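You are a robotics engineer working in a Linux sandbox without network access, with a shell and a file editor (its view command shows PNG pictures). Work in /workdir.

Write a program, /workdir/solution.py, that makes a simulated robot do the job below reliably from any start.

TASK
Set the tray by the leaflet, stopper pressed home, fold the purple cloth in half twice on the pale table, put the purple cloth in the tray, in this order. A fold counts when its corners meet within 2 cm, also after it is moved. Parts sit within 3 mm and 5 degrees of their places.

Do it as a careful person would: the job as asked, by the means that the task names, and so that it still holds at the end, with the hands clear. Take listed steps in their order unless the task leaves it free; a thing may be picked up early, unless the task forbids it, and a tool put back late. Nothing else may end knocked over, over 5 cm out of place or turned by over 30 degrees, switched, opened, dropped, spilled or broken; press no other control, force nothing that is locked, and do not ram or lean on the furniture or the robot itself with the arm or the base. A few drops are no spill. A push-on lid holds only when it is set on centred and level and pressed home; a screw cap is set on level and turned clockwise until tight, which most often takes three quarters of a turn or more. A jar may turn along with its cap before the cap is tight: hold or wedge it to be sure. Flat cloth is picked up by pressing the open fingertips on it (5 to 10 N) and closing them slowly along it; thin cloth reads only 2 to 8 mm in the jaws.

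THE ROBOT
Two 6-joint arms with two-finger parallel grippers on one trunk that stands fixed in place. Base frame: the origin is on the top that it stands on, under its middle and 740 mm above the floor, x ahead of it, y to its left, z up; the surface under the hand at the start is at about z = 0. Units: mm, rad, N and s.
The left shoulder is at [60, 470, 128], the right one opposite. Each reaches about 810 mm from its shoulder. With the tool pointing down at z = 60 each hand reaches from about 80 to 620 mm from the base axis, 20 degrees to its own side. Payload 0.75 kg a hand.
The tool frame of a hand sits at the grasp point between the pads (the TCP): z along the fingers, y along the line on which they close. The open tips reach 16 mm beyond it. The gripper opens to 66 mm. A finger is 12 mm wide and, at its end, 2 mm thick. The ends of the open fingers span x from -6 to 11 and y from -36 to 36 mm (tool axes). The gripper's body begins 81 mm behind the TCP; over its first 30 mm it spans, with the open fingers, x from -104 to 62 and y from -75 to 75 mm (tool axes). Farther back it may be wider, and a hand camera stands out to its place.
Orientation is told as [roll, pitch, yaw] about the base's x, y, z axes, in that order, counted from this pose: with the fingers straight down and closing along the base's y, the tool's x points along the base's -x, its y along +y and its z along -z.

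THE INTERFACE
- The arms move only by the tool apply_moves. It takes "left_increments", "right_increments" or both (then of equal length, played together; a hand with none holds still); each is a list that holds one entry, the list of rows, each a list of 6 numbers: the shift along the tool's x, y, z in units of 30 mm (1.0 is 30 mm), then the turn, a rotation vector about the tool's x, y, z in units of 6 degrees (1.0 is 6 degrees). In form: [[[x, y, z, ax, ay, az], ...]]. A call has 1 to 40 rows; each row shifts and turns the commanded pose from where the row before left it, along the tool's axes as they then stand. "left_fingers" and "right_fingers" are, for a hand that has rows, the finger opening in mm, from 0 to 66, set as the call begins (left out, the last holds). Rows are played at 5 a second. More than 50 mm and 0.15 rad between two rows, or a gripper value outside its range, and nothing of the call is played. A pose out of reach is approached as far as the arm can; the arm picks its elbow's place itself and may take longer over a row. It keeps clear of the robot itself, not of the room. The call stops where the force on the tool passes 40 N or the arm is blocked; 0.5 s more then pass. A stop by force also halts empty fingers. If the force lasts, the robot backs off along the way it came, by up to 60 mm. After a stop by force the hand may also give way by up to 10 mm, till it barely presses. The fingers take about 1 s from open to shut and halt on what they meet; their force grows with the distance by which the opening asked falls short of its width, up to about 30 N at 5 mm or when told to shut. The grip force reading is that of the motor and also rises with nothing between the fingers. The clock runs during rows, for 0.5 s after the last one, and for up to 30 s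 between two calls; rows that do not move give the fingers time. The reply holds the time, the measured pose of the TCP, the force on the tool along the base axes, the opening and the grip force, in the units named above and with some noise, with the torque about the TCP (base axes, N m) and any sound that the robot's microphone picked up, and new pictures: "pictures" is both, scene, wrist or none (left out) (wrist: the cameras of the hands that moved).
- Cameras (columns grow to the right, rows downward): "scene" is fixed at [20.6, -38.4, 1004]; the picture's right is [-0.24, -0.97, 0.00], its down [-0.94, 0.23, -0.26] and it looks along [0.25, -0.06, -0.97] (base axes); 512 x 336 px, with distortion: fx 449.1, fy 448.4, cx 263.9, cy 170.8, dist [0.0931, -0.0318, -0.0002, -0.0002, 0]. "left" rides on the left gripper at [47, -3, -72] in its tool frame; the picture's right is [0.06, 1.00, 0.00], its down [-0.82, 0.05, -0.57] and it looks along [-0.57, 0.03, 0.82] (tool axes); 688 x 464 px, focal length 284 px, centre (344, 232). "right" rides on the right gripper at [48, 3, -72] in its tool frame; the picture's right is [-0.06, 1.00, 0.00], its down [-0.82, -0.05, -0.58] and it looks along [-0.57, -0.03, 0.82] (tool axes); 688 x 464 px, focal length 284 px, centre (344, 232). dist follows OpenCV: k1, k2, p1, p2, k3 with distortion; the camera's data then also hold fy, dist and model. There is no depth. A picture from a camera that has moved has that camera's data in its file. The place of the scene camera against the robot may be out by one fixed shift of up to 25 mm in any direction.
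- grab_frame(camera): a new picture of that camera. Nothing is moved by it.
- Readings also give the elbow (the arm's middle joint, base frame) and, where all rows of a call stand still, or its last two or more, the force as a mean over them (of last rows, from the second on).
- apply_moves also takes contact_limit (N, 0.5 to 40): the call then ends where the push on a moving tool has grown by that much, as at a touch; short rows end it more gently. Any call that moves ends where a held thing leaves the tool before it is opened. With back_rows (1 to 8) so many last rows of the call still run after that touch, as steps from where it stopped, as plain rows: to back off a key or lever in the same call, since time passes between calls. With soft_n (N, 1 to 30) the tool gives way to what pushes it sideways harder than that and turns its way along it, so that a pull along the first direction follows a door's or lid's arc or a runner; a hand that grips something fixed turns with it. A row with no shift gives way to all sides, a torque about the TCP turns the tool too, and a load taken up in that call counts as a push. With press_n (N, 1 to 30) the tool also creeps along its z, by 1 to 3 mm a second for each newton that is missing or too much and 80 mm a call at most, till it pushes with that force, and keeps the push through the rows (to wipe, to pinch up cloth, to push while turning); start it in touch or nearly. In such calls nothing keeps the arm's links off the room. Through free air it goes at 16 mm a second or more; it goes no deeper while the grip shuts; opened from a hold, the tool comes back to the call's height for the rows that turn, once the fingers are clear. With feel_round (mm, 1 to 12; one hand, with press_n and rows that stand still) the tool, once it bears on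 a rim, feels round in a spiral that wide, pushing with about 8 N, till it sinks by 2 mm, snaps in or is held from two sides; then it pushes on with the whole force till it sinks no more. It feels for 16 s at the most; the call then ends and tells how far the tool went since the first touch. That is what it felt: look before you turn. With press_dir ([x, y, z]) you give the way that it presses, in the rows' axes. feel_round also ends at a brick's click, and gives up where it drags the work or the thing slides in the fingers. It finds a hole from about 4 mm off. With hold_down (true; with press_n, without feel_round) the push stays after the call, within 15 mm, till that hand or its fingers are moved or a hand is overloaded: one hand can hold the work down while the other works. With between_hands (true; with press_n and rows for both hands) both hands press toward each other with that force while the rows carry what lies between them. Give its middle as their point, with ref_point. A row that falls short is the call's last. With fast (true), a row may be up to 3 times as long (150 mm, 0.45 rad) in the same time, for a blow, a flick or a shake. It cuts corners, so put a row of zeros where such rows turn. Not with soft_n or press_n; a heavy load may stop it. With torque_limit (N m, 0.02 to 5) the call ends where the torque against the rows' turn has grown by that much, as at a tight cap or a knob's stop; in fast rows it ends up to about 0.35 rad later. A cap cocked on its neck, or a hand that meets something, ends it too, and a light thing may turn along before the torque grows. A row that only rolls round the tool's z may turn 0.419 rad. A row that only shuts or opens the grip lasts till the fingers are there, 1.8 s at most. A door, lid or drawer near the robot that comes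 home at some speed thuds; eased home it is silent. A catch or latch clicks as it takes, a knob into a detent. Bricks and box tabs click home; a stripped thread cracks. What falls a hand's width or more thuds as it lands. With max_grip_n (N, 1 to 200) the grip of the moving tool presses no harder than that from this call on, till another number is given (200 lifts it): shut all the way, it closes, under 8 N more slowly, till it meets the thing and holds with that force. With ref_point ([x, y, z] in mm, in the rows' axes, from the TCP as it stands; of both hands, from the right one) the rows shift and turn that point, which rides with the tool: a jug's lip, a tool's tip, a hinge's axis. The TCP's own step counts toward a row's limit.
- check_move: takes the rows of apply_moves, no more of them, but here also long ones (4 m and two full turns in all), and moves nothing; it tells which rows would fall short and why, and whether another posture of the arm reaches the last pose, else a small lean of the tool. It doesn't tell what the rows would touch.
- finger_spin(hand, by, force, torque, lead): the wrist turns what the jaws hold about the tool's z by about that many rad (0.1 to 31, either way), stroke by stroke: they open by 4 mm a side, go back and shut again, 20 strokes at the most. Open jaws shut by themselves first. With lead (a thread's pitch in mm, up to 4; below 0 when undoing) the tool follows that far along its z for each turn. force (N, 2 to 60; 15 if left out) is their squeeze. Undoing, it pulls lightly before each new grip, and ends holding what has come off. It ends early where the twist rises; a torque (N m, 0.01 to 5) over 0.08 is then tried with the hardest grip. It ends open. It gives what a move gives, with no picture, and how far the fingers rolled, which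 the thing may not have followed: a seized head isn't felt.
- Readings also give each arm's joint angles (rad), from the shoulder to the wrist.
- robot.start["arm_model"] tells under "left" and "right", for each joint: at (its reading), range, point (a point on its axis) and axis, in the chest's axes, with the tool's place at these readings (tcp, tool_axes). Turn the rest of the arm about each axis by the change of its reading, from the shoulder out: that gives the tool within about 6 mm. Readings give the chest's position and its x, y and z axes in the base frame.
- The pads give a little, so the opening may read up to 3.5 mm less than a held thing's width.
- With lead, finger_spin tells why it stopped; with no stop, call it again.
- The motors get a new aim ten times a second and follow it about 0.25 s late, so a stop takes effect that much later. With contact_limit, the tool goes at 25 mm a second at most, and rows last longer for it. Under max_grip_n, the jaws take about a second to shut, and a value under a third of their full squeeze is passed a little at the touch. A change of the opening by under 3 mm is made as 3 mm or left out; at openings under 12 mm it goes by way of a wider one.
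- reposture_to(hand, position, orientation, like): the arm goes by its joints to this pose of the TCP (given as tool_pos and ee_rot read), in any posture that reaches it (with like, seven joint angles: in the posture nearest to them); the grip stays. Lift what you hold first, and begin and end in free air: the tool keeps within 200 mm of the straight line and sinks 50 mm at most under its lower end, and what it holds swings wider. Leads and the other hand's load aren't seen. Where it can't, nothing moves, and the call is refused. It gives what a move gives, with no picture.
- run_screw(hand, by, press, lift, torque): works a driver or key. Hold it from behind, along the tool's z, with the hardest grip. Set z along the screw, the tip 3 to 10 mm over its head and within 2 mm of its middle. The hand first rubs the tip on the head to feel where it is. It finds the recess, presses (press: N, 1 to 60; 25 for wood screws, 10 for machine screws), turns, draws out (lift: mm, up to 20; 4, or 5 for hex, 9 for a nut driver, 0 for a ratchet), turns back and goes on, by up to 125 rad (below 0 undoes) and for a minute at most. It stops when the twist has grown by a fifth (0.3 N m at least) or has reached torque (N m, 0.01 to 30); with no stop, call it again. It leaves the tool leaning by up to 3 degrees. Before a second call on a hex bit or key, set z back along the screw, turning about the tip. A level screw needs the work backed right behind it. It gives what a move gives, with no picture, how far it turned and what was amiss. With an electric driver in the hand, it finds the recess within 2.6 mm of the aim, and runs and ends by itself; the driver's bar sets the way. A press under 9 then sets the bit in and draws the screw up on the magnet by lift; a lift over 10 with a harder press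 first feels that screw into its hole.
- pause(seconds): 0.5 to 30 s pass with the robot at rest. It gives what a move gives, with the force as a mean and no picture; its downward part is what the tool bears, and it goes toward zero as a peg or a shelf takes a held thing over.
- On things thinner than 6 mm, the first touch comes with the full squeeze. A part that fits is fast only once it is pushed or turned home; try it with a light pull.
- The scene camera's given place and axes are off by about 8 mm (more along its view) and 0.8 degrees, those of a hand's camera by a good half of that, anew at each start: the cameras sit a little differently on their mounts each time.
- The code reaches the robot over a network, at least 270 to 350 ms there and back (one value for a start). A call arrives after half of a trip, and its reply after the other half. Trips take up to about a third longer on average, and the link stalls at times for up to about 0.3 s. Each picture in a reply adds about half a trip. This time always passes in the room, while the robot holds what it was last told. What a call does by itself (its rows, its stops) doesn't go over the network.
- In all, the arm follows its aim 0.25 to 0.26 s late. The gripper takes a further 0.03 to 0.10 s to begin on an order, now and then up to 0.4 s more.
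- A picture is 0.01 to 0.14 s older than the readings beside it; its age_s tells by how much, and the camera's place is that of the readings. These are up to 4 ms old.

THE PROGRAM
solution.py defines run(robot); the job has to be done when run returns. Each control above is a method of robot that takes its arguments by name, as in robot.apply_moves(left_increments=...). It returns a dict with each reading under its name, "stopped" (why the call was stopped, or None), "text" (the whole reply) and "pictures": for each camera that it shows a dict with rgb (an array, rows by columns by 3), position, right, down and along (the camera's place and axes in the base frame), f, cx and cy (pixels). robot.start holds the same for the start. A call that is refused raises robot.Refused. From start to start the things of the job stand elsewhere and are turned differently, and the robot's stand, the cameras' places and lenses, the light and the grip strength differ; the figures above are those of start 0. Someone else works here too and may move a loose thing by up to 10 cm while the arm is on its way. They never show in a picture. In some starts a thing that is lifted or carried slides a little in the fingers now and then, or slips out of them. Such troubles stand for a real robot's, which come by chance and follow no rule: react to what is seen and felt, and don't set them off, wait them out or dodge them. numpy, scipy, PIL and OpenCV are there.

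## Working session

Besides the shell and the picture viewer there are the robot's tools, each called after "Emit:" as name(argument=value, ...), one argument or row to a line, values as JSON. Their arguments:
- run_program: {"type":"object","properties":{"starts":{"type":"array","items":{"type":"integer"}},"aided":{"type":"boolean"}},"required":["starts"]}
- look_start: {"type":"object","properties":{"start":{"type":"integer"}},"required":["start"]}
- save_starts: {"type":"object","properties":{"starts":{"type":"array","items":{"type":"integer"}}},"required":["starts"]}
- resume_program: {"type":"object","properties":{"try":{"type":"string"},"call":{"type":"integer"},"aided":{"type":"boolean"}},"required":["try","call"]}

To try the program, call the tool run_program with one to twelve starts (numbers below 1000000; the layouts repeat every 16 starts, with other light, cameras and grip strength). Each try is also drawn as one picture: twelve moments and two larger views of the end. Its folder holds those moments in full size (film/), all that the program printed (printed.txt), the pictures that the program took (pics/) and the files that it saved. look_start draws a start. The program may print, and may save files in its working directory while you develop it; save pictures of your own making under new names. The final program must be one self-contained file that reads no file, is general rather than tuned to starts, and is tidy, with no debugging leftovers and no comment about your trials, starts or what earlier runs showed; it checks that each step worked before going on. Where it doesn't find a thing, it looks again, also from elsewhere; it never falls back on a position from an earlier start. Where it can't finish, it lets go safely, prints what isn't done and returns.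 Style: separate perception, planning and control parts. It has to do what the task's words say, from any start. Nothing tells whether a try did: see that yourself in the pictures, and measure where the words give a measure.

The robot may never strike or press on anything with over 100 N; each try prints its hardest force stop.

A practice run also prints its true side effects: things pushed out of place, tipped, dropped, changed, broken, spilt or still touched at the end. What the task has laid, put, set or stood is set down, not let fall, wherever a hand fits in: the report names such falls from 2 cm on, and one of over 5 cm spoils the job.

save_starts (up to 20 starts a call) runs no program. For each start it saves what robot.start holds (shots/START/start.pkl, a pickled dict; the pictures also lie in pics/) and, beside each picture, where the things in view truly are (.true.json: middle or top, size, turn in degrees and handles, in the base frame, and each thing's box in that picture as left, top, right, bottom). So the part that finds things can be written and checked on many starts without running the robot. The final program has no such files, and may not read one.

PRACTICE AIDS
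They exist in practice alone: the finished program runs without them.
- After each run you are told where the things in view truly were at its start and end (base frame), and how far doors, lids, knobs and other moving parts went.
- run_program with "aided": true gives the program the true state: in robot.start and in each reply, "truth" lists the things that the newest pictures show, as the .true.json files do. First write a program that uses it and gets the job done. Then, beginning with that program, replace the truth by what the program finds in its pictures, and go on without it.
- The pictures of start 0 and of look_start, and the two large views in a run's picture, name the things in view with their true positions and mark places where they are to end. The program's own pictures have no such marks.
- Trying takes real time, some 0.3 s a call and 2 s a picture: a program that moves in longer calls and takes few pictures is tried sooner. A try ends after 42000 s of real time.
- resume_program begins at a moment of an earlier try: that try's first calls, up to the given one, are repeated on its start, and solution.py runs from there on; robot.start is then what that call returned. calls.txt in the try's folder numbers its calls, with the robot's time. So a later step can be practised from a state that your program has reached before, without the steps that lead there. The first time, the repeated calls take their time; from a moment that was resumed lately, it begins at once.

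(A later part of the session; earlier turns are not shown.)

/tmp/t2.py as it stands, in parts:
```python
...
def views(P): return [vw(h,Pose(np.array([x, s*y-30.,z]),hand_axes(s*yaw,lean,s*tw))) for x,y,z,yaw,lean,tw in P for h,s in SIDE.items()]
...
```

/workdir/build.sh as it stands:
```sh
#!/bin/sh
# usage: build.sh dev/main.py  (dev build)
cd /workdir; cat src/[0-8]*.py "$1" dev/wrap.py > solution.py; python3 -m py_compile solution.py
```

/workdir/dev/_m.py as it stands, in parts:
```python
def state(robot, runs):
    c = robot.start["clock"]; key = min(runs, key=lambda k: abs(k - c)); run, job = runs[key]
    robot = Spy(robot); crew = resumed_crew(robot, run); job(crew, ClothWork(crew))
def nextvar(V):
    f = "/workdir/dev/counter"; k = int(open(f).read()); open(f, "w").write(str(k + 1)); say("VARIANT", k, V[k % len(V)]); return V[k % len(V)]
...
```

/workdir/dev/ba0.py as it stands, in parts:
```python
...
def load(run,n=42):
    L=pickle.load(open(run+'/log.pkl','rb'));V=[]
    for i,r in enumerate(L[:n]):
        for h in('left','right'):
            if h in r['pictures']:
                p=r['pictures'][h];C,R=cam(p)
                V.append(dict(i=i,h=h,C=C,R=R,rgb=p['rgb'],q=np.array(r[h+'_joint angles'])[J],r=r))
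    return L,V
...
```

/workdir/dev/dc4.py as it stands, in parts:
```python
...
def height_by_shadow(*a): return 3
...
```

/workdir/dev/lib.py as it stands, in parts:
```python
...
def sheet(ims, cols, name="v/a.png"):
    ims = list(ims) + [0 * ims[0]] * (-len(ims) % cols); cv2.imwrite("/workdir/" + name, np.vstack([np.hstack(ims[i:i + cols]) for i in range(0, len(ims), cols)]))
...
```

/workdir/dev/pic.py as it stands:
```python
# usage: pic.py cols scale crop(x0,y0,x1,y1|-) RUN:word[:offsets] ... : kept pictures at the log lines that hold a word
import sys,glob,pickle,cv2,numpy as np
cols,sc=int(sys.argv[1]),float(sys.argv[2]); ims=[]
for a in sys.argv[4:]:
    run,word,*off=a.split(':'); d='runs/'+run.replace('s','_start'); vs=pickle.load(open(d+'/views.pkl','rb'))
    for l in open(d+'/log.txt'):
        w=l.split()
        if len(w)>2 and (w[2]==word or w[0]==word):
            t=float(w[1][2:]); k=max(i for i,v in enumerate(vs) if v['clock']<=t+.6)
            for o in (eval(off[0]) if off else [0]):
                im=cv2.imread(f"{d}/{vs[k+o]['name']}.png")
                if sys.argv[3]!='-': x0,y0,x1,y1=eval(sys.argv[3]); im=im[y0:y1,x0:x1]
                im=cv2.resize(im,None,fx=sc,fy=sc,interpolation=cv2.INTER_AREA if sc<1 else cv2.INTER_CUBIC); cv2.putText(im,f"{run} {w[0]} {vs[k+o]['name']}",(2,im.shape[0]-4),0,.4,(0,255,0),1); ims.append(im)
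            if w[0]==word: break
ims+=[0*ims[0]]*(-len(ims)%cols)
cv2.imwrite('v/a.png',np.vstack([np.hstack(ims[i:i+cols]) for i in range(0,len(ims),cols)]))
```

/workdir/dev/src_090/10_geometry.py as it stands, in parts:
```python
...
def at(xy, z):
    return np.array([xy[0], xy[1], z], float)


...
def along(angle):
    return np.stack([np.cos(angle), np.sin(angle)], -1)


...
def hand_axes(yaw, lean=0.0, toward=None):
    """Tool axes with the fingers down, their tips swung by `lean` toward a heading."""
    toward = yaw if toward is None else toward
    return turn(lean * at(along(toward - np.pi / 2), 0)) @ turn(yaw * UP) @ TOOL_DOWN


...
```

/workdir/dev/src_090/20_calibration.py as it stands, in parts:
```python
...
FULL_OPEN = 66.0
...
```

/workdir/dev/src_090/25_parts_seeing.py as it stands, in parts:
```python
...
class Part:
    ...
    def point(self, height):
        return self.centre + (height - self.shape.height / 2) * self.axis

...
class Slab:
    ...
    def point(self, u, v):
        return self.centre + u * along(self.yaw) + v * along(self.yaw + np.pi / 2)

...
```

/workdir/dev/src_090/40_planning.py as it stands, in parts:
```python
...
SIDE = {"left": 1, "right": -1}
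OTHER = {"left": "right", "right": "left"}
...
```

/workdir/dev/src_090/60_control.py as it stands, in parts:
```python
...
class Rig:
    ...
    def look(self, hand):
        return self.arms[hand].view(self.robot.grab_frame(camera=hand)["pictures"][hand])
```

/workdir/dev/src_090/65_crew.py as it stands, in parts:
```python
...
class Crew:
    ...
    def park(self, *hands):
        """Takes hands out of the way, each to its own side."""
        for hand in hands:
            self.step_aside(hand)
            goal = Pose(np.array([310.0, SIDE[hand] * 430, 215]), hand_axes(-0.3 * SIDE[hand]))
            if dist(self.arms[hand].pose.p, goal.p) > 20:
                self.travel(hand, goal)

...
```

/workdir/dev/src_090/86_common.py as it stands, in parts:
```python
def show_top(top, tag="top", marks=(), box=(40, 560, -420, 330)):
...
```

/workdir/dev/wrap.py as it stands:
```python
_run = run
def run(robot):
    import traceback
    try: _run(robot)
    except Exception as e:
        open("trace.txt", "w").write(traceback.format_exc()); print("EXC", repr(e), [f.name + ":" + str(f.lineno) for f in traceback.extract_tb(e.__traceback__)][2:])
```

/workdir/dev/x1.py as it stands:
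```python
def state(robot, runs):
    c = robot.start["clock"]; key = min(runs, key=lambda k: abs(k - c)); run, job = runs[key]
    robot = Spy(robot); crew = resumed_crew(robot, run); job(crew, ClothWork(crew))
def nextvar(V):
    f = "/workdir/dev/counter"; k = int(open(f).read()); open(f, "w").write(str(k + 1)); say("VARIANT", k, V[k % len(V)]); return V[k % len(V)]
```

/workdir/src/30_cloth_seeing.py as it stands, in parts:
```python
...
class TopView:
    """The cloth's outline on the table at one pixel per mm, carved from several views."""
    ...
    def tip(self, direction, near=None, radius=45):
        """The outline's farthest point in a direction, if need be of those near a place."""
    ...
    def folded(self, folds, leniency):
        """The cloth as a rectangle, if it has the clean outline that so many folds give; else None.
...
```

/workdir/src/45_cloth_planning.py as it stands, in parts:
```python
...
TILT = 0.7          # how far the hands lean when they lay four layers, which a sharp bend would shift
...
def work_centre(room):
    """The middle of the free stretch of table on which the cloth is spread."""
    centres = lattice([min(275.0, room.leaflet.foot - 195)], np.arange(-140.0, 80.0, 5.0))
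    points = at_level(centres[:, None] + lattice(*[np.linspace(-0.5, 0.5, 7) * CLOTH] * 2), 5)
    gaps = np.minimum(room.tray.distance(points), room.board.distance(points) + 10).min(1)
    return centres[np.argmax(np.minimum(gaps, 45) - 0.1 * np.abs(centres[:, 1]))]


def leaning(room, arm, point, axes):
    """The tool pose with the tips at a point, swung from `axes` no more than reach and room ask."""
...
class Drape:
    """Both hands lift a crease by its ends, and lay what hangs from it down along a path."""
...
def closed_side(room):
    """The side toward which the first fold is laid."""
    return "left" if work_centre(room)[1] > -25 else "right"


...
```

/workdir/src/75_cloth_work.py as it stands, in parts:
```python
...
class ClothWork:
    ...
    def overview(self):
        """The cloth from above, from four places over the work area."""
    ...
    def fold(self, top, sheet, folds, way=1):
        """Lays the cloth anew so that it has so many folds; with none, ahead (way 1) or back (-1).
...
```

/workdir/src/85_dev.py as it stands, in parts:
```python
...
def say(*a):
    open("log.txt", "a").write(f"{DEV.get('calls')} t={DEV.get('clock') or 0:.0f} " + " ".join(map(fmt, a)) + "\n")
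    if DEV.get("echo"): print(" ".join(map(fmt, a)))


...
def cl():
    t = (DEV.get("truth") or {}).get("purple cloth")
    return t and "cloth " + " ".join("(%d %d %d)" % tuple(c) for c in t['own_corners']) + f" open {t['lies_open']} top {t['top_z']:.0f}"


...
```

```bash
cd /workdir && python3 dev/pic.py 2 0.8 - 098s147:HEIGHT; cat > dev/x15.py <<'EOF'
_plan = plan_drape
def variant(a, b, steps):
    global plan_drape
    def plan_drape(room, folds, way):
        if folds != 2: return _plan(room, folds, way)
        c = work_centre(room); s, e = c - (a, 0), c + (b, 0)
        return Drape([at(s, 170)] + [at(s + k * (e - s), z) for k, z in steps], np.pi / 2, TILT)
def job2(crew, w):
    variant(*nextvar([(185, 55, [(0, 158), (0, 146), (.25, 137), (.47, 126), (.62, 110), (.77, 87), (.9, 62), (.98, 37), (1, 12)])]))
    top = w.overview(); top.folded(1, 1)
    carry = w.carry
    def slow(paths, bodies, step=20, rest=1, tilts=None, lean=0.0):
        if rest > 1: return carry(paths, bodies, step, rest, tilts, lean)
        for k in range(len(tilts)):
            carry({h: p[k:k + 1] for h, p in paths.items()}, {h: b[k:k + 1] for h, b in bodies.items()}, step, 0, tilts[k:k + 1], lean); say("at", w.arms["right"].tips, cl())
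    w.carry = slow
    w.fold(top, top.strip, 2); top = w.overview(); sheet = top.folded(2, 3)
def run(robot):
    state(robot, {1006: ("090_start147", job2)})
EOF
echo 0 > dev/counter; cat dev/x1.py dev/x15.py > dev/_m.py; ./build.sh dev/_m.py
```

```text
(no output)
```

View /workdir/v/a.png

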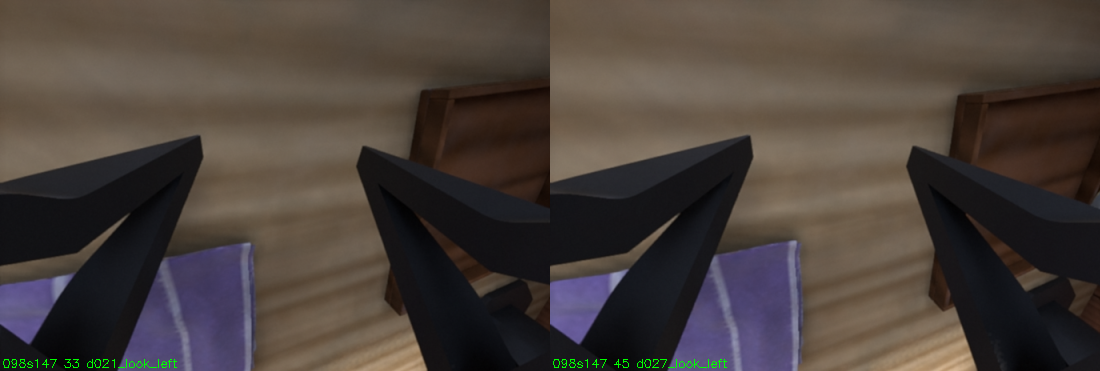

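Emit:
resume_program(
  try="096_start147",
  call=354,
  aided=true,
)

```text
start 147: the program ran to its end; ended at 1005 s after 40 calls; force stops 0; side effects: none; picture: runs/099_start147/film.png
truly, at the start (base frame, mm): compress tray middle [347.0, -368.0, 11.0], turned -87.0 degrees; teal flask middle [365.0, 183.0, 44.0], turned 147.0 degrees; dipping bowl middle [443.0, 32.0, 21.0], turned 80.0 degrees; cork stopper middle [338.0, 238.0, 21.0], turned -93.0 degrees; purple cloth middle [350.0, 4.0, 19.0], its own corners [[378.0, 50.0, 1.0], [365.0, -74.0, 1.0], [311.0, 62.0, 22.0], [327.0, 128.0, 2.0]], 23% lying open; pale table top [335.0, -60.0, 0.0], turned -90.0 degrees; tray top [344.0, -323.0, 8.0], turned -87.0 degrees; small board middle [328.0, 239.0, 10.0], turned -93.0 degrees; leaflet middle [616.0, -51.0, 133.0], turned -92.0 degrees; yellow t-shirt middle [323.0, 445.0, 35.0], its own corners (two of the hem, then the upper outer ends) [[262.0, 443.0, 2.0], [320.0, 448.0, 1.0], [357.0, 352.0, 1.0], [280.0, 516.0, 1.0]], the middle of its top edge [407.0, 431.0, 2.0], 19% lying open
truly, at the end (base frame, mm): compress tray middle [347.0, -368.0, 11.0], turned -87.0 degrees; teal flask middle [405.0, -467.0, 44.0], turned 87.0 degrees; dipping bowl middle [308.0, -472.0, 29.0], turned 7.0 degrees; cork stopper middle [405.0, -467.0, 81.0], turned 164.0 degrees; purple cloth middle [285.0, -17.0, 3.0], its own corners [[224.0, -85.0, 19.0], [212.0, -81.0, 2.0], [214.0, -85.0, 1.0], [235.0, -73.0, 1.0]], 27% lying open; pale table top [335.0, -60.0, 0.0], turned -90.0 degrees; tray top [344.0, -323.0, 8.0], turned -87.0 degrees; small board middle [327.0, 240.0, 10.0], turned -93.0 degrees; leaflet middle [616.0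, -51.0, 133.0], turned -92.0 degrees; yellow t-shirt middle [323.0, 445.0, 35.0], its own corners (two of the hem, then the upper outer ends) [[262.0, 443.0, 2.0], [320.0, 448.0, 1.0], [357.0, 352.0, 1.0], [280.0, 516.0, 1.0]], the middle of its top edge [407.0, 431.0, 2.0], 19% lying open
```

```bash
cd /workdir && grep -v " tent \| holding " runs/099_start147/log.txt | cut -c1-170
```

```text
None t=912 VARIANT 0 (185 55 ((0 158) (0 146) (0.25 137) (0.47 126) (0.62 110) (0.77 87) (0.9 62) (0.98 37) (1 12)))
2 t=917 overview cloth (128 -23 17) (124 -25 1) (418 -33 1) (416 -26 16) open 0.5 top 17
2 t=917 sheet 1 [273 36] [8.0 -1.5] -1.58 0.913 [-2.0 0.9 4.2 3.9] [1.4 3.5 2.7 1.8] TRUE pairs 17 17 max 294
5 t=934 changed 0
10 t=948 pinch (left) 50 (([0.7 -1.9 2.9] 10.8)) 7.9 (4) (3.1)
24 t=974 hung 2 1 [90 46 170] cloth (64 -71 41) (93 -78 34) (94 -78 31) (112 -69 37) open 0.07 top 185
26 t=975 at [90 -66 159] cloth (68 -72 29) (95 -75 21) (97 -75 18) (116 -64 26) open 0.07 top 175
27 t=978 at [90 -67 145] cloth (63 -77 23) (89 -72 7) (91 -77 5) (116 -65 12) open 0.07 top 156
28 t=980 at [149 -68 137] cloth (114 -80 18) (126 -77 1) (128 -81 1) (177 -67 5) open 0.08 top 146
29 t=981 at [202 -66 126] cloth (153 -81 14) (153 -77 1) (155 -80 1) (180 -62 1) open 0.11 top 136
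30 t=982 at [239 -67 110] cloth (173 -84 15) (168 -78 1) (171 -82 1) (193 -66 1) open 0.15 top 121
31 t=984 at [275 -66 87] cloth (193 -85 15) (183 -78 1) (185 -82 1) (207 -70 1) open 0.18 top 97
32 t=985 at [305 -66 61] cloth (205 -83 18) (192 -77 2) (194 -81 1) (216 -69 1) open 0.22 top 72
33 t=987 at [326 -66 37] cloth (211 -84 18) (198 -78 2) (200 -82 1) (221 -70 1) open 0.24 top 46
34 t=988 at [331 -66 13.0] cloth (211 -84 18) (198 -78 2) (200 -82 1) (221 -70 1) open 0.25 top 23
35 t=989 at [346 -66 11.5] cloth (224 -85 19) (212 -81 2) (214 -85 1) (234 -72 1) open 0.26 top 20
35 t=989 laid 2 1 [346 47 8.2] cloth (224 -85 19) (212 -81 2) (214 -85 1) (234 -72 1) open 0.26 top 20
40 t=1004 overview cloth (224 -85 19) (212 -81 2) (214 -85 1) (235 -73 1) open 0.27 top 19
40 t=1004 sheet 2 [288 -16.2] [8.5 5.5] -0.143 0.932 [5.2 3.8 5.5 3.8] [2.1 2.7 2.7 1.9] TRUE pairs 5 21 max 24
```

```bash
cd /workdir && python3 - <<'EOF'
import pickle,numpy as np
np.set_printoptions(precision=2,suppress=True)
for r in ('096','098'):
    for v in pickle.load(open(f'runs/{r}_start147/views.pkl','rb')):
        if 'look_left' in v['name']: print(r,v['name'],v['clock'],v['tool'][0],v['tool'][1][:,0],v['camera'][0],v['camera'][1][:,2],v['q'])
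EOF
grep -n "def corner_height" -A12 src/75_cloth_work.py; grep -n "def hand_axes" -A8 src/10_geometry.py; grep -n "def route" -A45 src/40_planning.py
```

```text
096 d037_look_left 1094.3 [385.34 -87.05  47.03] [ 0.99 -0.01  0.15] [421.1  -65.48 118.93] [-0.45 -0.23 -0.86] [ 1.05  1.02  0.55 -0.05  1.28 -2.13]
098 d021_look_left 1006.4 [412.73 -87.48  55.64] [ 0.97 -0.    0.23] [442.95 -60.23 128.15] [-0.38 -0.3  -0.87] [ 1.02  0.96  0.66 -0.06  1.11 -2.18]
098 d027_look_left 1046.7 [415.98 -88.16  63.56] [ 0.97 -0.    0.24] [445.79 -60.52 136.08] [-0.38 -0.31 -0.87] [ 1.02  0.96  0.63 -0.05  1.13 -2.19]
522:    def corner_height(self, sheet, way):
523-        """How high that corner stands which is uppermost when the second fold is laid ahead (1) or back (-1)."""
524-        hand, outward = closed_side(self.room), sheet.yaw + np.pi * (way > 0)
525-        corner = sheet.point(-way * sheet.size[0] / 2, -SIDE[hand] * sheet.size[1] / 2)
526-        stand = leaning(self.room, self.arms[hand], at(corner - 215 * along(outward), 32), hand_axes(outward))
527-        self.crew.park(OTHER[hand])
528-        height = height_by_shadow(self.crew.look(hand, stand, opening=FULL_OPEN), corner, outward)
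529-        say("HEIGHT", height, way, cl())  #D
530-        self.crew.park(hand)
531-        return height
532-
533-    def first_fold(self):
534-        """Folds the open cloth in half. Returns a view of the result."""
89:def hand_axes(yaw, lean=0.0, toward=None):
90-    """Tool axes with the fingers down, their tips swung by `lean` toward a heading."""
91-    toward = yaw if toward is None else toward
92-    return turn(lean * at(along(toward - np.pi / 2), 0)) @ turn(yaw * UP) @ TOOL_DOWN
93-
94-
95-@dataclass
96-class Pose:
97-    p: np.ndarray
258:def route(room, arm, goal, points, but=()):
259-    """A path up, across and down to a goal: the lowest that keeps points of the tool clear."""
260-    if arm.margin(goal) < 0.02:
261-        raise Setback(f"the {arm.name} hand cannot reach {np.round(goal.p)}")
262-    start, best, best_gap = arm.pose, None, -np.inf
263-    for level in (0, 60, 90, 120, 150, 180, 210):
264-        above = raised(arm, start, level)
265-        across = [above] + sweep(arm, above, raised(arm, goal, level))
266-        swept = np.array([pose.apply(points) for pose in across])
267-        soft = room.cloth.distance(swept) if room.cloth else swept[..., 2] - 45
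268-        gap = min(room.clearance(swept, but).min(), swept[..., 2].min(), soft.min())
269-        if gap > best_gap + 1:
270-            best, best_gap = across, gap
271-        if gap > 15:
272-            break
273-    return best[dist(best[0].p, start.p) < 1:] + [goal] * (dist(best[-1].p, goal.p) > 1)
274-
275-
```

```bash
cd /workdir && cat > dev/x15.py <<'EOF'
_plan = plan_drape
def variant(a, b, steps):
    global plan_drape
    def plan_drape(room, folds, way):
        if folds != 2: return _plan(room, folds, way)
        c = work_centre(room); s, e = c - (a, 0), c + (b, 0)
        return Drape([at(s, 170)] + [at(s + k * (e - s), z) for k, z in steps], np.pi / 2, TILT)
A = (180, 50, [(0, 150), (.25, 137), (.47, 126), (.62, 110), (.77, 87), (.9, 62), (.98, 37), (1, 12)])
def job2(crew, w):
    variant(*nextvar([A]))
    top = w.overview(); top.folded(1, 1)
    w.fold(top, top.strip, 2); top = w.overview(); sheet = top.folded(2, 3)
def run(robot):
    state(robot, {1006: ("090_start147", job2)})
EOF
echo 0 > dev/counter; cat dev/x1.py dev/x15.py > dev/_m.py; ./build.sh dev/_m.py
```

```text
(no output)
```

Emit:
resume_program(
  try="096_start147",
  call=354,
  aided=true,
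)

```text
start 147: the program ran to its end; ended at 993 s after 31 calls; force stops 0; side effects: none; picture: runs/100_start147/film.png
truly, at the start (base frame, mm): compress tray middle [347.0, -368.0, 11.0], turned -87.0 degrees; teal flask middle [365.0, 183.0, 44.0], turned 147.0 degrees; dipping bowl middle [443.0, 32.0, 21.0], turned 80.0 degrees; cork stopper middle [338.0, 238.0, 21.0], turned -93.0 degrees; purple cloth middle [350.0, 4.0, 19.0], its own corners [[378.0, 50.0, 1.0], [365.0, -74.0, 1.0], [311.0, 62.0, 22.0], [327.0, 128.0, 2.0]], 23% lying open; pale table top [335.0, -60.0, 0.0], turned -90.0 degrees; tray top [344.0, -323.0, 8.0], turned -87.0 degrees; small board middle [328.0, 239.0, 10.0], turned -93.0 degrees; leaflet middle [616.0, -51.0, 133.0], turned -92.0 degrees; yellow t-shirt middle [323.0, 445.0, 35.0], its own corners (two of the hem, then the upper outer ends) [[262.0, 443.0, 2.0], [320.0, 448.0, 1.0], [357.0, 352.0, 1.0], [280.0, 516.0, 1.0]], the middle of its top edge [407.0, 431.0, 2.0], 19% lying open
truly, at the end (base frame, mm): compress tray middle [347.0, -368.0, 11.0], turned -87.0 degrees; teal flask middle [405.0, -467.0, 44.0], turned 87.0 degrees; dipping bowl middle [308.0, -472.0, 29.0], turned 7.0 degrees; cork stopper middle [405.0, -467.0, 81.0], turned 164.0 degrees; purple cloth middle [276.0, -21.0, 3.0], its own corners [[216.0, -89.0, 20.0], [208.0, -91.0, 2.0], [211.0, -96.0, 1.0], [232.0, -82.0, 1.0]], 26% lying open; pale table top [335.0, -60.0, 0.0], turned -90.0 degrees; tray top [344.0, -323.0, 8.0], turned -87.0 degrees; small board middle [327.0, 240.0, 10.0], turned -93.0 degrees; leaflet middle [616.0, -51.0, 133.0], turned -92.0 degrees; yellow t-shirt middle [323.0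, 445.0, 35.0], its own corners (two of the hem, then the upper outer ends) [[262.0, 443.0, 2.0], [320.0, 448.0, 1.0], [357.0, 352.0, 1.0], [280.0, 516.0, 1.0]], the middle of its top edge [407.0, 431.0, 2.0], 19% lying open
```

Emit:
resume_program(
  try="096_start147",
  call=373,
  aided=true,
)

```text
start 147: the program ran to its end; ended at 1088 s after 33 calls; force stops 0; side effects: none; picture: runs/101_start147/film.png
truly, at the start (base frame, mm): compress tray middle [347.0, -368.0, 11.0], turned -87.0 degrees; teal flask middle [365.0, 183.0, 44.0], turned 147.0 degrees; dipping bowl middle [443.0, 32.0, 21.0], turned 80.0 degrees; cork stopper middle [338.0, 238.0, 21.0], turned -93.0 degrees; purple cloth middle [350.0, 4.0, 19.0], its own corners [[378.0, 50.0, 1.0], [365.0, -74.0, 1.0], [311.0, 62.0, 22.0], [327.0, 128.0, 2.0]], 23% lying open; pale table top [335.0, -60.0, 0.0], turned -90.0 degrees; tray top [344.0, -323.0, 8.0], turned -87.0 degrees; small board middle [328.0, 239.0, 10.0], turned -93.0 degrees; leaflet middle [616.0, -51.0, 133.0], turned -92.0 degrees; yellow t-shirt middle [323.0, 445.0, 35.0], its own corners (two of the hem, then the upper outer ends) [[262.0, 443.0, 2.0], [320.0, 448.0, 1.0], [357.0, 352.0, 1.0], [280.0, 516.0, 1.0]], the middle of its top edge [407.0, 431.0, 2.0], 19% lying open
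truly, at the end (base frame, mm): compress tray middle [347.0, -368.0, 11.0], turned -87.0 degrees; teal flask middle [405.0, -467.0, 44.0], turned 87.0 degrees; dipping bowl middle [308.0, -472.0, 29.0], turned 7.0 degrees; cork stopper middle [405.0, -467.0, 81.0], turned 164.0 degrees; purple cloth middle [281.0, -17.0, 3.0], its own corners [[217.0, -85.0, 16.0], [208.0, -82.0, 2.0], [208.0, -85.0, 1.0], [230.0, -72.0, 1.0]], 27% lying open; pale table top [335.0, -60.0, 0.0], turned -90.0 degrees; tray top [344.0, -323.0, 8.0], turned -87.0 degrees; small board middle [327.0, 240.0, 10.0], turned -93.0 degrees; leaflet middle [616.0, -51.0, 133.0], turned -92.0 degrees; yellow t-shirt middle [323.0, 445.0, 35.0], its own corners (two of the hem, then the upper outer ends) [[262.0, 443.0, 2.0], [320.0, 448.0, 1.0], [357.0, 352.0, 1.0], [280.0, 516.0, 1.0]], the middle of its top edge [407.0, 431.0, 2.0], 19% lying open
```

```bash
cd /workdir && grep -h " hung \| laid \| sheet " runs/10[01]_start147/log.txt | cut -c1-170; grep -h HEIGHT runs/09[0-6]_*/log.txt | cut -c1-120
```

```text
2 t=917 sheet 1 [273 36] [8.0 -1.5] -1.58 0.913 [-2.0 0.9 4.2 3.9] [1.4 3.5 2.7 1.8] TRUE pairs 17 17 max 294
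24 t=970 hung 2 1 [95 46 169] cloth (70 -73 41) (103 -74 32) (106 -81 35) (121 -67 42) open 0.08 top 185
26 t=977 laid 2 1 [334 46 3.5] cloth (216 -90 20) (208 -91 2) (211 -96 1) (232 -81 1) open 0.25 top 21
31 t=992 sheet 2 [278 -20.1] [7.0 3.5] 3.85 0.928 [2.6 5.0 3.9 4.9] [1.5 2.9 4.7 1.9] TRUE pairs 6 20 max 26
2 t=1010 sheet 1 [273 36] [8.0 -1.0] -1.72 0.914 [-2.2 0.6 4.1 4.0] [1.6 3.0 3.2 1.5] TRUE pairs 10 11 max 294
26 t=1065 hung 2 1 [95 48 172] cloth (71 -70 40) (99 -72 32) (101 -74 30) (116 -69 38) open 0.07 top 188
28 t=1072 laid 2 1 [342 47 7.7] cloth (218 -85 16) (208 -82 2) (208 -85 1) (230 -72 1) open 0.26 top 21
33 t=1088 sheet 2 [283 -15.8] [8.5 4.5] -0.43 0.944 [3.5 3.9 4.3 3.0] [1.7 2.3 2.8 2.3] TRUE pairs 3 17 max 26
375 t=1034 HEIGHT 9.85 cloth (123 -26 1) (127 -26 1) (420 -28 9) (409 -33 9) open 0.5 top 17
402 t=1126 HEIGHT 6.07 cloth (176 -80 10) (170 -75 6) (173 -78 1) (186 -84 9) open 0.27 top 25
251 t=591 HEIGHT 4.18 cloth (413 -33 16) (408 -35 1) (118 -68 1) (125 -55 7) open 0.51 top 17
278 t=676 HEIGHT 5.99 cloth (187 16 1) (180 7 3) (180 12 3) (192 20 6) open 0.26 top 24
319 t=798 HEIGHT 6.14 cloth (115 -45 1) (114 -43 1) (404 -11 14) (407 -5 1) open 0.5 top 16
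346 t=889 HEIGHT 6.61 cloth (189 54 1) (192 58 2) (201 49 1) (187 50 1) open 0.26 top 18
355 t=914 HEIGHT 11.8 cloth (129 -24 18) (142 -13 1) (420 -34 1) (418 -26 16) open 0.5 top 18
616 t=1725 HEIGHT 11.4 cloth (129 -21 18) (127 -20 1) (419 -26 8) (419 -27 10) open 0.5 top 18
763 t=2140 HEIGHT 6.85 cloth (125 -22 11) (129 -28 9) (412 -16 34) (414 -14 15) open 0.47 top 34
831 t=2146 HEIGHT 11.1 cloth (127 28 5) (136 25 18) (422 6 1) (407 37 1) open 0.49 top 27
254 t=622 HEIGHT 6.29 cloth (123 -24 7) (127 -19 5) (420 -22 1) (418 -21 3) open 0.49 top 11
279 t=710 HEIGHT 3.74 cloth (172 -70 6) (171 -66 6) (170 -72 2) (179 -74 1) open 0.26 top 15
312 t=817 HEIGHT 1.65 cloth (122 -33 1) (130 -30 1) (422 -14 1) (416 -28 1) open 0.5 top 16
537 t=1518 HEIGHT 13.9 cloth (417 -33 1) (410 -25 17) (120 -25 16) (126 -32 5) open 0.51 top 17
750 t=2130 HEIGHT 15.6 cloth (412 -31 1) (406 -22 22) (116 -10 18) (123 -15 11) open 0.51 top 22
274 t=670 HEIGHT 0.838 cloth (120 -27 2) (123 -21 1) (416 -22 1) (411 -22 15) open 0.5 top 15
301 t=759 HEIGHT 4.29 cloth (174 -71 5) (172 -66 3) (174 -70 2) (184 -75 1) open 0.26 top 16
24 t=920 HEIGHT 4.54 1 cloth (439 22 1) (442 14 14) (153 -33 2) (151 -29 1) open 0.49 top 27
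58 t=1008 HEIGHT 9.93 1 cloth (186 -81 7) (209 -72 1) (192 -87 11) (183 -80 8) open 0.26 top 20
23 t=920 HEIGHT 12.4 1 cloth (130 -24 18) (127 -27 1) (420 -34 1) (418 -27 16) open 0.5 top 18
43 t=977 HEIGHT 9.95 1 cloth (120 -34 16) (114 -43 1) (410 -35 1) (405 -31 16) open 0.49 top 16
75 t=1067 HEIGHT 6.99 1 cloth (185 -78 15) (174 -80 1) (176 -81 1) (207 -69 1) open 0.26 top 23
70 t=1094 HEIGHT 8.53 1 cloth (184 -81 15) (177 -80 1) (178 -82 1) (198 -67 1) open 0.25 top 17
```

```bash
cd /workdir && grep -h " TIP " runs/08[0-9]_*/log.txt runs/09[0-9]_*/log.txt | cut -d' ' -f4- | paste - - | cut -c1-140 | head -40; python3 dev/lay.py 080 999 2>&1 | tail -40 | cut -c1-200
```

```text
[-16.6 -0.1 15.9] true [-17.0 3.7 20.0] miss 0.419 shadows ([-2.8 -2.5 0.0] [-10.7 -3.5 0.0])	[-0.5 -0.7 8.3] true [2.0 2.3 8.0] miss 0.016 
[-10.8 1.2 4.0] true [-9.4 3.5 2.0] miss 0.739 shadows ([-7.6 1.4 0.0] [-9.2 -0.2 0.0])	[-20.6 -0.4 0.8] [-28.8 -7.9 1.0]
[-23.1 22.0 3.0] [-41 5.4 2.0]	[-11.1 4.7 9.7] [-14.8 6.3 12.0]
[-14.5 1.4 16.7] [-13.9 -1.1 19.0]	[-10.9 -8.2 0.5] [-5.3 -9.5 1.0]
[-8.2 0.8 14.7] [-11.8 1.1 18.0]	[-13.8 -5.9 13.1] [-17.8 -5.8 17.0]
[-11.4 -6.7 10.7] [-8.6 -10.0 12.0]	[-7.9 -0.2 11.1] [-12.1 -0.3 15.0]
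[-10.6 5.2 7.4] [-4.3 3.2 1.0]	[-11.5 -9.1 4.5] [-7.7 -10.9 4.0]
[-43 9.5 21.1] [-49 0.5 7.0]	[-8.5 -9.3 10.8] [-5.5 -9.8 9.0]
[-28.9 -3.3 21.0] [-37 -7.1 23.0]	[-10.6 -2.2 8.9] [-10.8 0.4 10.0]
[-17.0 5.6 2.2] [-26.8 4.4 1.0]	[-12.6 1.4 8.4] [-13.9 5.0 10.0]
[-14.4 1.1 12.8] [-16.0 0.6 14.0]	[-12.1 -6.3 11.4] [-12.7 0.8 1.0]
[-10.7 6.3 5.9] [-15.3 1.2 10.0]	[-10.2 -5.3 13.8] [-12.4 -11.8 14.0]
[-6.3 -16.2 13.0] [-10.1 -11.5 12.0]	[-16.6 -9.4 1.6] [-26.1 3.5 1.0]
[-11.7 -1.7 15.1] [-15.8 1.2 14.0]	[-7.1 9.2 2.1] [-0.1 6.2 1.0]
[-7.3 2.0 14.6] [-7.1 1.2 1.0]	
086s102 @217  hung z    2  -2  -3   4 | laid x    6  -4  -4   3 | x    7  -4  -5   2  y   -3   1   2   0  z    1   1   7  12
090s129 @395  hung z   30  17  15  23 | laid x    9  -3  -6   0 | x    9  -3  -6   0  y   -4   1   4   0  z    9   1   6  10
090s140 @271  hung z   29  19  19  37 | laid x    2  -5  -5   8 | x    2  -4  -4   7  y   -2   6   1  -6  z    1   3   3   6
090s144 @339  hung z   42  30  34  35 | laid x    9  -5  -3   0 | x    8  -5  -3   0  y    3   2  -1  -5  z    1   1   1   2
090s152 @272  hung z   24  16  20  21 | laid x    6  -3  -2  -1 | x    6  -3  -2  -1  y   -3  -1   4   0  z    1   2   6   6
090s157 @294  hung z   33  19  20  23 | laid x    8  -2  -4  -2 | x    8  -2  -4  -2  y   -4   0   4   0  z    1   2   3   5
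091s147 @51   hung z   23  34  31  21 | laid x   -6  16   0  -9 | x   -6  16   0  -9  y   -1   8  -7   0  z    7   1  11   8
096s147 @63   hung z   27  21  20  27 | laid x   13  -6  -7   0 | x   13  -6  -7   0  y   10  -4  -2  -3  z    1   1   1  15
097s147 @29   hung z   34  27  29  38 | laid x    3  -2  -4   3 | x    3  -2  -4   3  y   -1   0   2   0  z    1   1   2  16
098s147 @26   hung z   37  26  26  37 | laid x   17  -6  -8  -1 | x   17  -7  -9  -1  y    5  -7   0   3  z    1   1   2  20
099s147 @35   hung z    1  -4  -1   5 | laid x   13  -7  -9   3 | x   13  -7  -9   2  y    8  -4   0  -4  z    1   1   2  19
100s147 @26   hung z    4  -2  -5   3 | laid x   15  -5  -8   0 | x   15  -5  -8   0  y    7  -6  -1   0  z    1   1   2  20
101s147 @28   hung z   38  30  32  40 | laid x   14  -8  -8   2 | x   14  -7  -7   1  y    9  -4  -1  -4  z    1   1   2  16
```

```bash
cd /workdir && cat > dev/x15.py <<'EOF'
def job2(crew, w):
    top = w.overview(); sheet = top.strip; hand = closed_side(w.room); crew.park(OTHER[hand])
    for end in (1, -1):
        corner = sheet.point(end * sheet.size[0] / 2, -SIDE[hand] * sheet.size[1] / 2); out = sheet.yaw + np.arctan2(-SIDE[hand], end)
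        say("top", (top.tip(along(out), corner) - corner) @ along(out))
        for d in (200, 130, -20):
            view = crew.look(hand, leaning(w.room, w.arms[hand], at(corner - d * along(out), 32), hand_axes(out)), opening=FULL_OPEN)
            t = TopView([view], 0.0); xy = corner; show_top(t, "Tsh", [corner], box=(int(xy[0]) - 90, int(xy[0]) + 90, int(xy[1]) - 90, int(xy[1]) + 90))
            say("HEIGHT", end, d, height_by_shadow(view, corner, out), (t.tip(along(out), corner, 70) - corner) @ along(out), cl())
def run(robot):
    state(robot, {1006: ("090_start147", job2)})
EOF
cat dev/x1.py dev/x15.py > dev/_m.py; ./build.sh dev/_m.py
```

```text
(no output)
```

Emit:
resume_program(
  try="096_start147",
  call=354,
  aided=true,
)

```text
start 147: the program ran to its end; ended at 945 s after 9 calls; force stops 0; side effects: none; picture: runs/102_start147/film.png
truly, at the start (base frame, mm): compress tray middle [347.0, -368.0, 11.0], turned -87.0 degrees; teal flask middle [365.0, 183.0, 44.0], turned 147.0 degrees; dipping bowl middle [443.0, 32.0, 21.0], turned 80.0 degrees; cork stopper middle [338.0, 238.0, 21.0], turned -93.0 degrees; purple cloth middle [350.0, 4.0, 19.0], its own corners [[378.0, 50.0, 1.0], [365.0, -74.0, 1.0], [311.0, 62.0, 22.0], [327.0, 128.0, 2.0]], 23% lying open; pale table top [335.0, -60.0, 0.0], turned -90.0 degrees; tray top [344.0, -323.0, 8.0], turned -87.0 degrees; small board middle [328.0, 239.0, 10.0], turned -93.0 degrees; leaflet middle [616.0, -51.0, 133.0], turned -92.0 degrees; yellow t-shirt middle [323.0, 445.0, 35.0], its own corners (two of the hem, then the upper outer ends) [[262.0, 443.0, 2.0], [320.0, 448.0, 1.0], [357.0, 352.0, 1.0], [280.0, 516.0, 1.0]], the middle of its top edge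 [407.0, 431.0, 2.0], 19% lying open
truly, at the end (base frame, mm): compress tray middle [347.0, -368.0, 11.0], turned -87.0 degrees; teal flask middle [405.0, -467.0, 44.0], turned 87.0 degrees; dipping bowl middle [308.0, -472.0, 29.0], turned 7.0 degrees; cork stopper middle [405.0, -467.0, 81.0], turned 164.0 degrees; purple cloth middle [272.0, 38.0, 2.0], its own corners [[128.0, -23.0, 17.0], [124.0, -25.0, 1.0], [418.0, -33.0, 1.0], [416.0, -26.0, 16.0]], 50% lying open; pale table top [335.0, -60.0, 0.0], turned -90.0 degrees; tray top [344.0, -323.0, 8.0], turned -87.0 degrees; small board middle [327.0, 240.0, 10.0], turned -93.0 degrees
```

Emit:
resume_program(
  try="096_start147",
  call=373,
  aided=true,
)

```text
start 147: the program ran to its end; ended at 1038 s after 9 calls; force stops 0; side effects: none; picture: runs/103_start147/film.png
truly, at the start (base frame, mm): compress tray middle [347.0, -368.0, 11.0], turned -87.0 degrees; teal flask middle [365.0, 183.0, 44.0], turned 147.0 degrees; dipping bowl middle [443.0, 32.0, 21.0], turned 80.0 degrees; cork stopper middle [338.0, 238.0, 21.0], turned -93.0 degrees; purple cloth middle [350.0, 4.0, 19.0], its own corners [[378.0, 50.0, 1.0], [365.0, -74.0, 1.0], [311.0, 62.0, 22.0], [327.0, 128.0, 2.0]], 23% lying open; pale table top [335.0, -60.0, 0.0], turned -90.0 degrees; tray top [344.0, -323.0, 8.0], turned -87.0 degrees; small board middle [328.0, 239.0, 10.0], turned -93.0 degrees; leaflet middle [616.0, -51.0, 133.0], turned -92.0 degrees; yellow t-shirt middle [323.0, 445.0, 35.0], its own corners (two of the hem, then the upper outer ends) [[262.0, 443.0, 2.0], [320.0, 448.0, 1.0], [357.0, 352.0, 1.0], [280.0, 516.0, 1.0]], the middle of its top edge [407.0, 431.0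, 2.0], 19% lying open
truly, at the end (base frame, mm): compress tray middle [347.0, -368.0, 11.0], turned -87.0 degrees; teal flask middle [405.0, -467.0, 44.0], turned 87.0 degrees; dipping bowl middle [308.0, -472.0, 29.0], turned 7.0 degrees; cork stopper middle [405.0, -467.0, 81.0], turned 164.0 degrees; purple cloth middle [272.0, 38.0, 2.0], its own corners [[127.0, -25.0, 12.0], [124.0, -25.0, 1.0], [418.0, -33.0, 1.0], [417.0, -32.0, 11.0]], 50% lying open; pale table top [335.0, -60.0, 0.0], turned -90.0 degrees; tray top [344.0, -323.0, 8.0], turned -87.0 degrees; small board middle [327.0, 240.0, 10.0], turned -93.0 degrees
```

```bash
cd /workdir && grep -h "HEIGHT\| top [-0-9.]*$" runs/10[23]_start147/log.txt | cut -c1-150; python3 - <<'EOF'
import glob,cv2,numpy as np
rows=[np.hstack([cv2.resize(cv2.imread(f),(240,240)) for f in sorted(glob.glob(f'/workdir/runs/{r}_start147/*Tsh.png'))]) for r in (102,103)]
cv2.imwrite('/workdir/v/a.png',np.vstack(rows))
EOF
```

```text
2 t=917 overview cloth (128 -23 17) (124 -25 1) (418 -33 1) (416 -26 16) open 0.5 top 17
3 t=922 top -4.23
4 t=925 HEIGHT 1 200 9.86 21.8 cloth (128 -23 17) (124 -25 1) (418 -33 1) (416 -26 16) open 0.5 top 17
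5 t=928 HEIGHT 1 130 7.65 11.9 cloth (128 -23 17) (124 -25 1) (418 -33 1) (416 -26 16) open 0.5 top 17
6 t=932 HEIGHT 1 -20 0 -5.14 cloth (128 -23 17) (124 -25 1) (418 -33 1) (416 -26 16) open 0.5 top 17
6 t=932 top -4.36
7 t=938 HEIGHT -1 200 10.1 23.9 cloth (128 -23 17) (124 -25 1) (418 -33 1) (416 -26 16) open 0.5 top 17
8 t=941 HEIGHT -1 130 8.03 12.5 cloth (128 -23 17) (124 -25 1) (418 -33 1) (416 -26 16) open 0.5 top 17
9 t=945 HEIGHT -1 -20 0 -7.33 cloth (128 -23 17) (124 -25 1) (418 -33 1) (416 -26 16) open 0.5 top 17
2 t=1010 overview cloth (127 -25 12) (124 -25 1) (418 -33 1) (417 -32 11) open 0.5 top 13
3 t=1015 top -4.24
4 t=1018 HEIGHT 1 200 6.38 13.3 cloth (127 -25 12) (124 -25 1) (418 -33 1) (417 -32 11) open 0.5 top 13
5 t=1022 HEIGHT 1 130 5.51 8.35 cloth (127 -25 12) (124 -25 1) (418 -33 1) (417 -32 11) open 0.5 top 13
6 t=1025 HEIGHT 1 -20 0 -2.15 cloth (127 -25 12) (124 -25 1) (418 -33 1) (417 -32 11) open 0.5 top 13
6 t=1025 top -4.24
7 t=1031 HEIGHT -1 200 5.49 12 cloth (127 -25 12) (124 -25 1) (418 -33 1) (417 -32 11) open 0.5 top 13
8 t=1034 HEIGHT -1 130 3.83 5.63 cloth (127 -25 12) (124 -25 1) (418 -33 1) (417 -32 11) open 0.5 top 13
9 t=1038 HEIGHT -1 -20 0 -5.73 cloth (127 -25 12) (124 -25 1) (418 -33 1) (417 -32 11) open 0.5 top 13
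```

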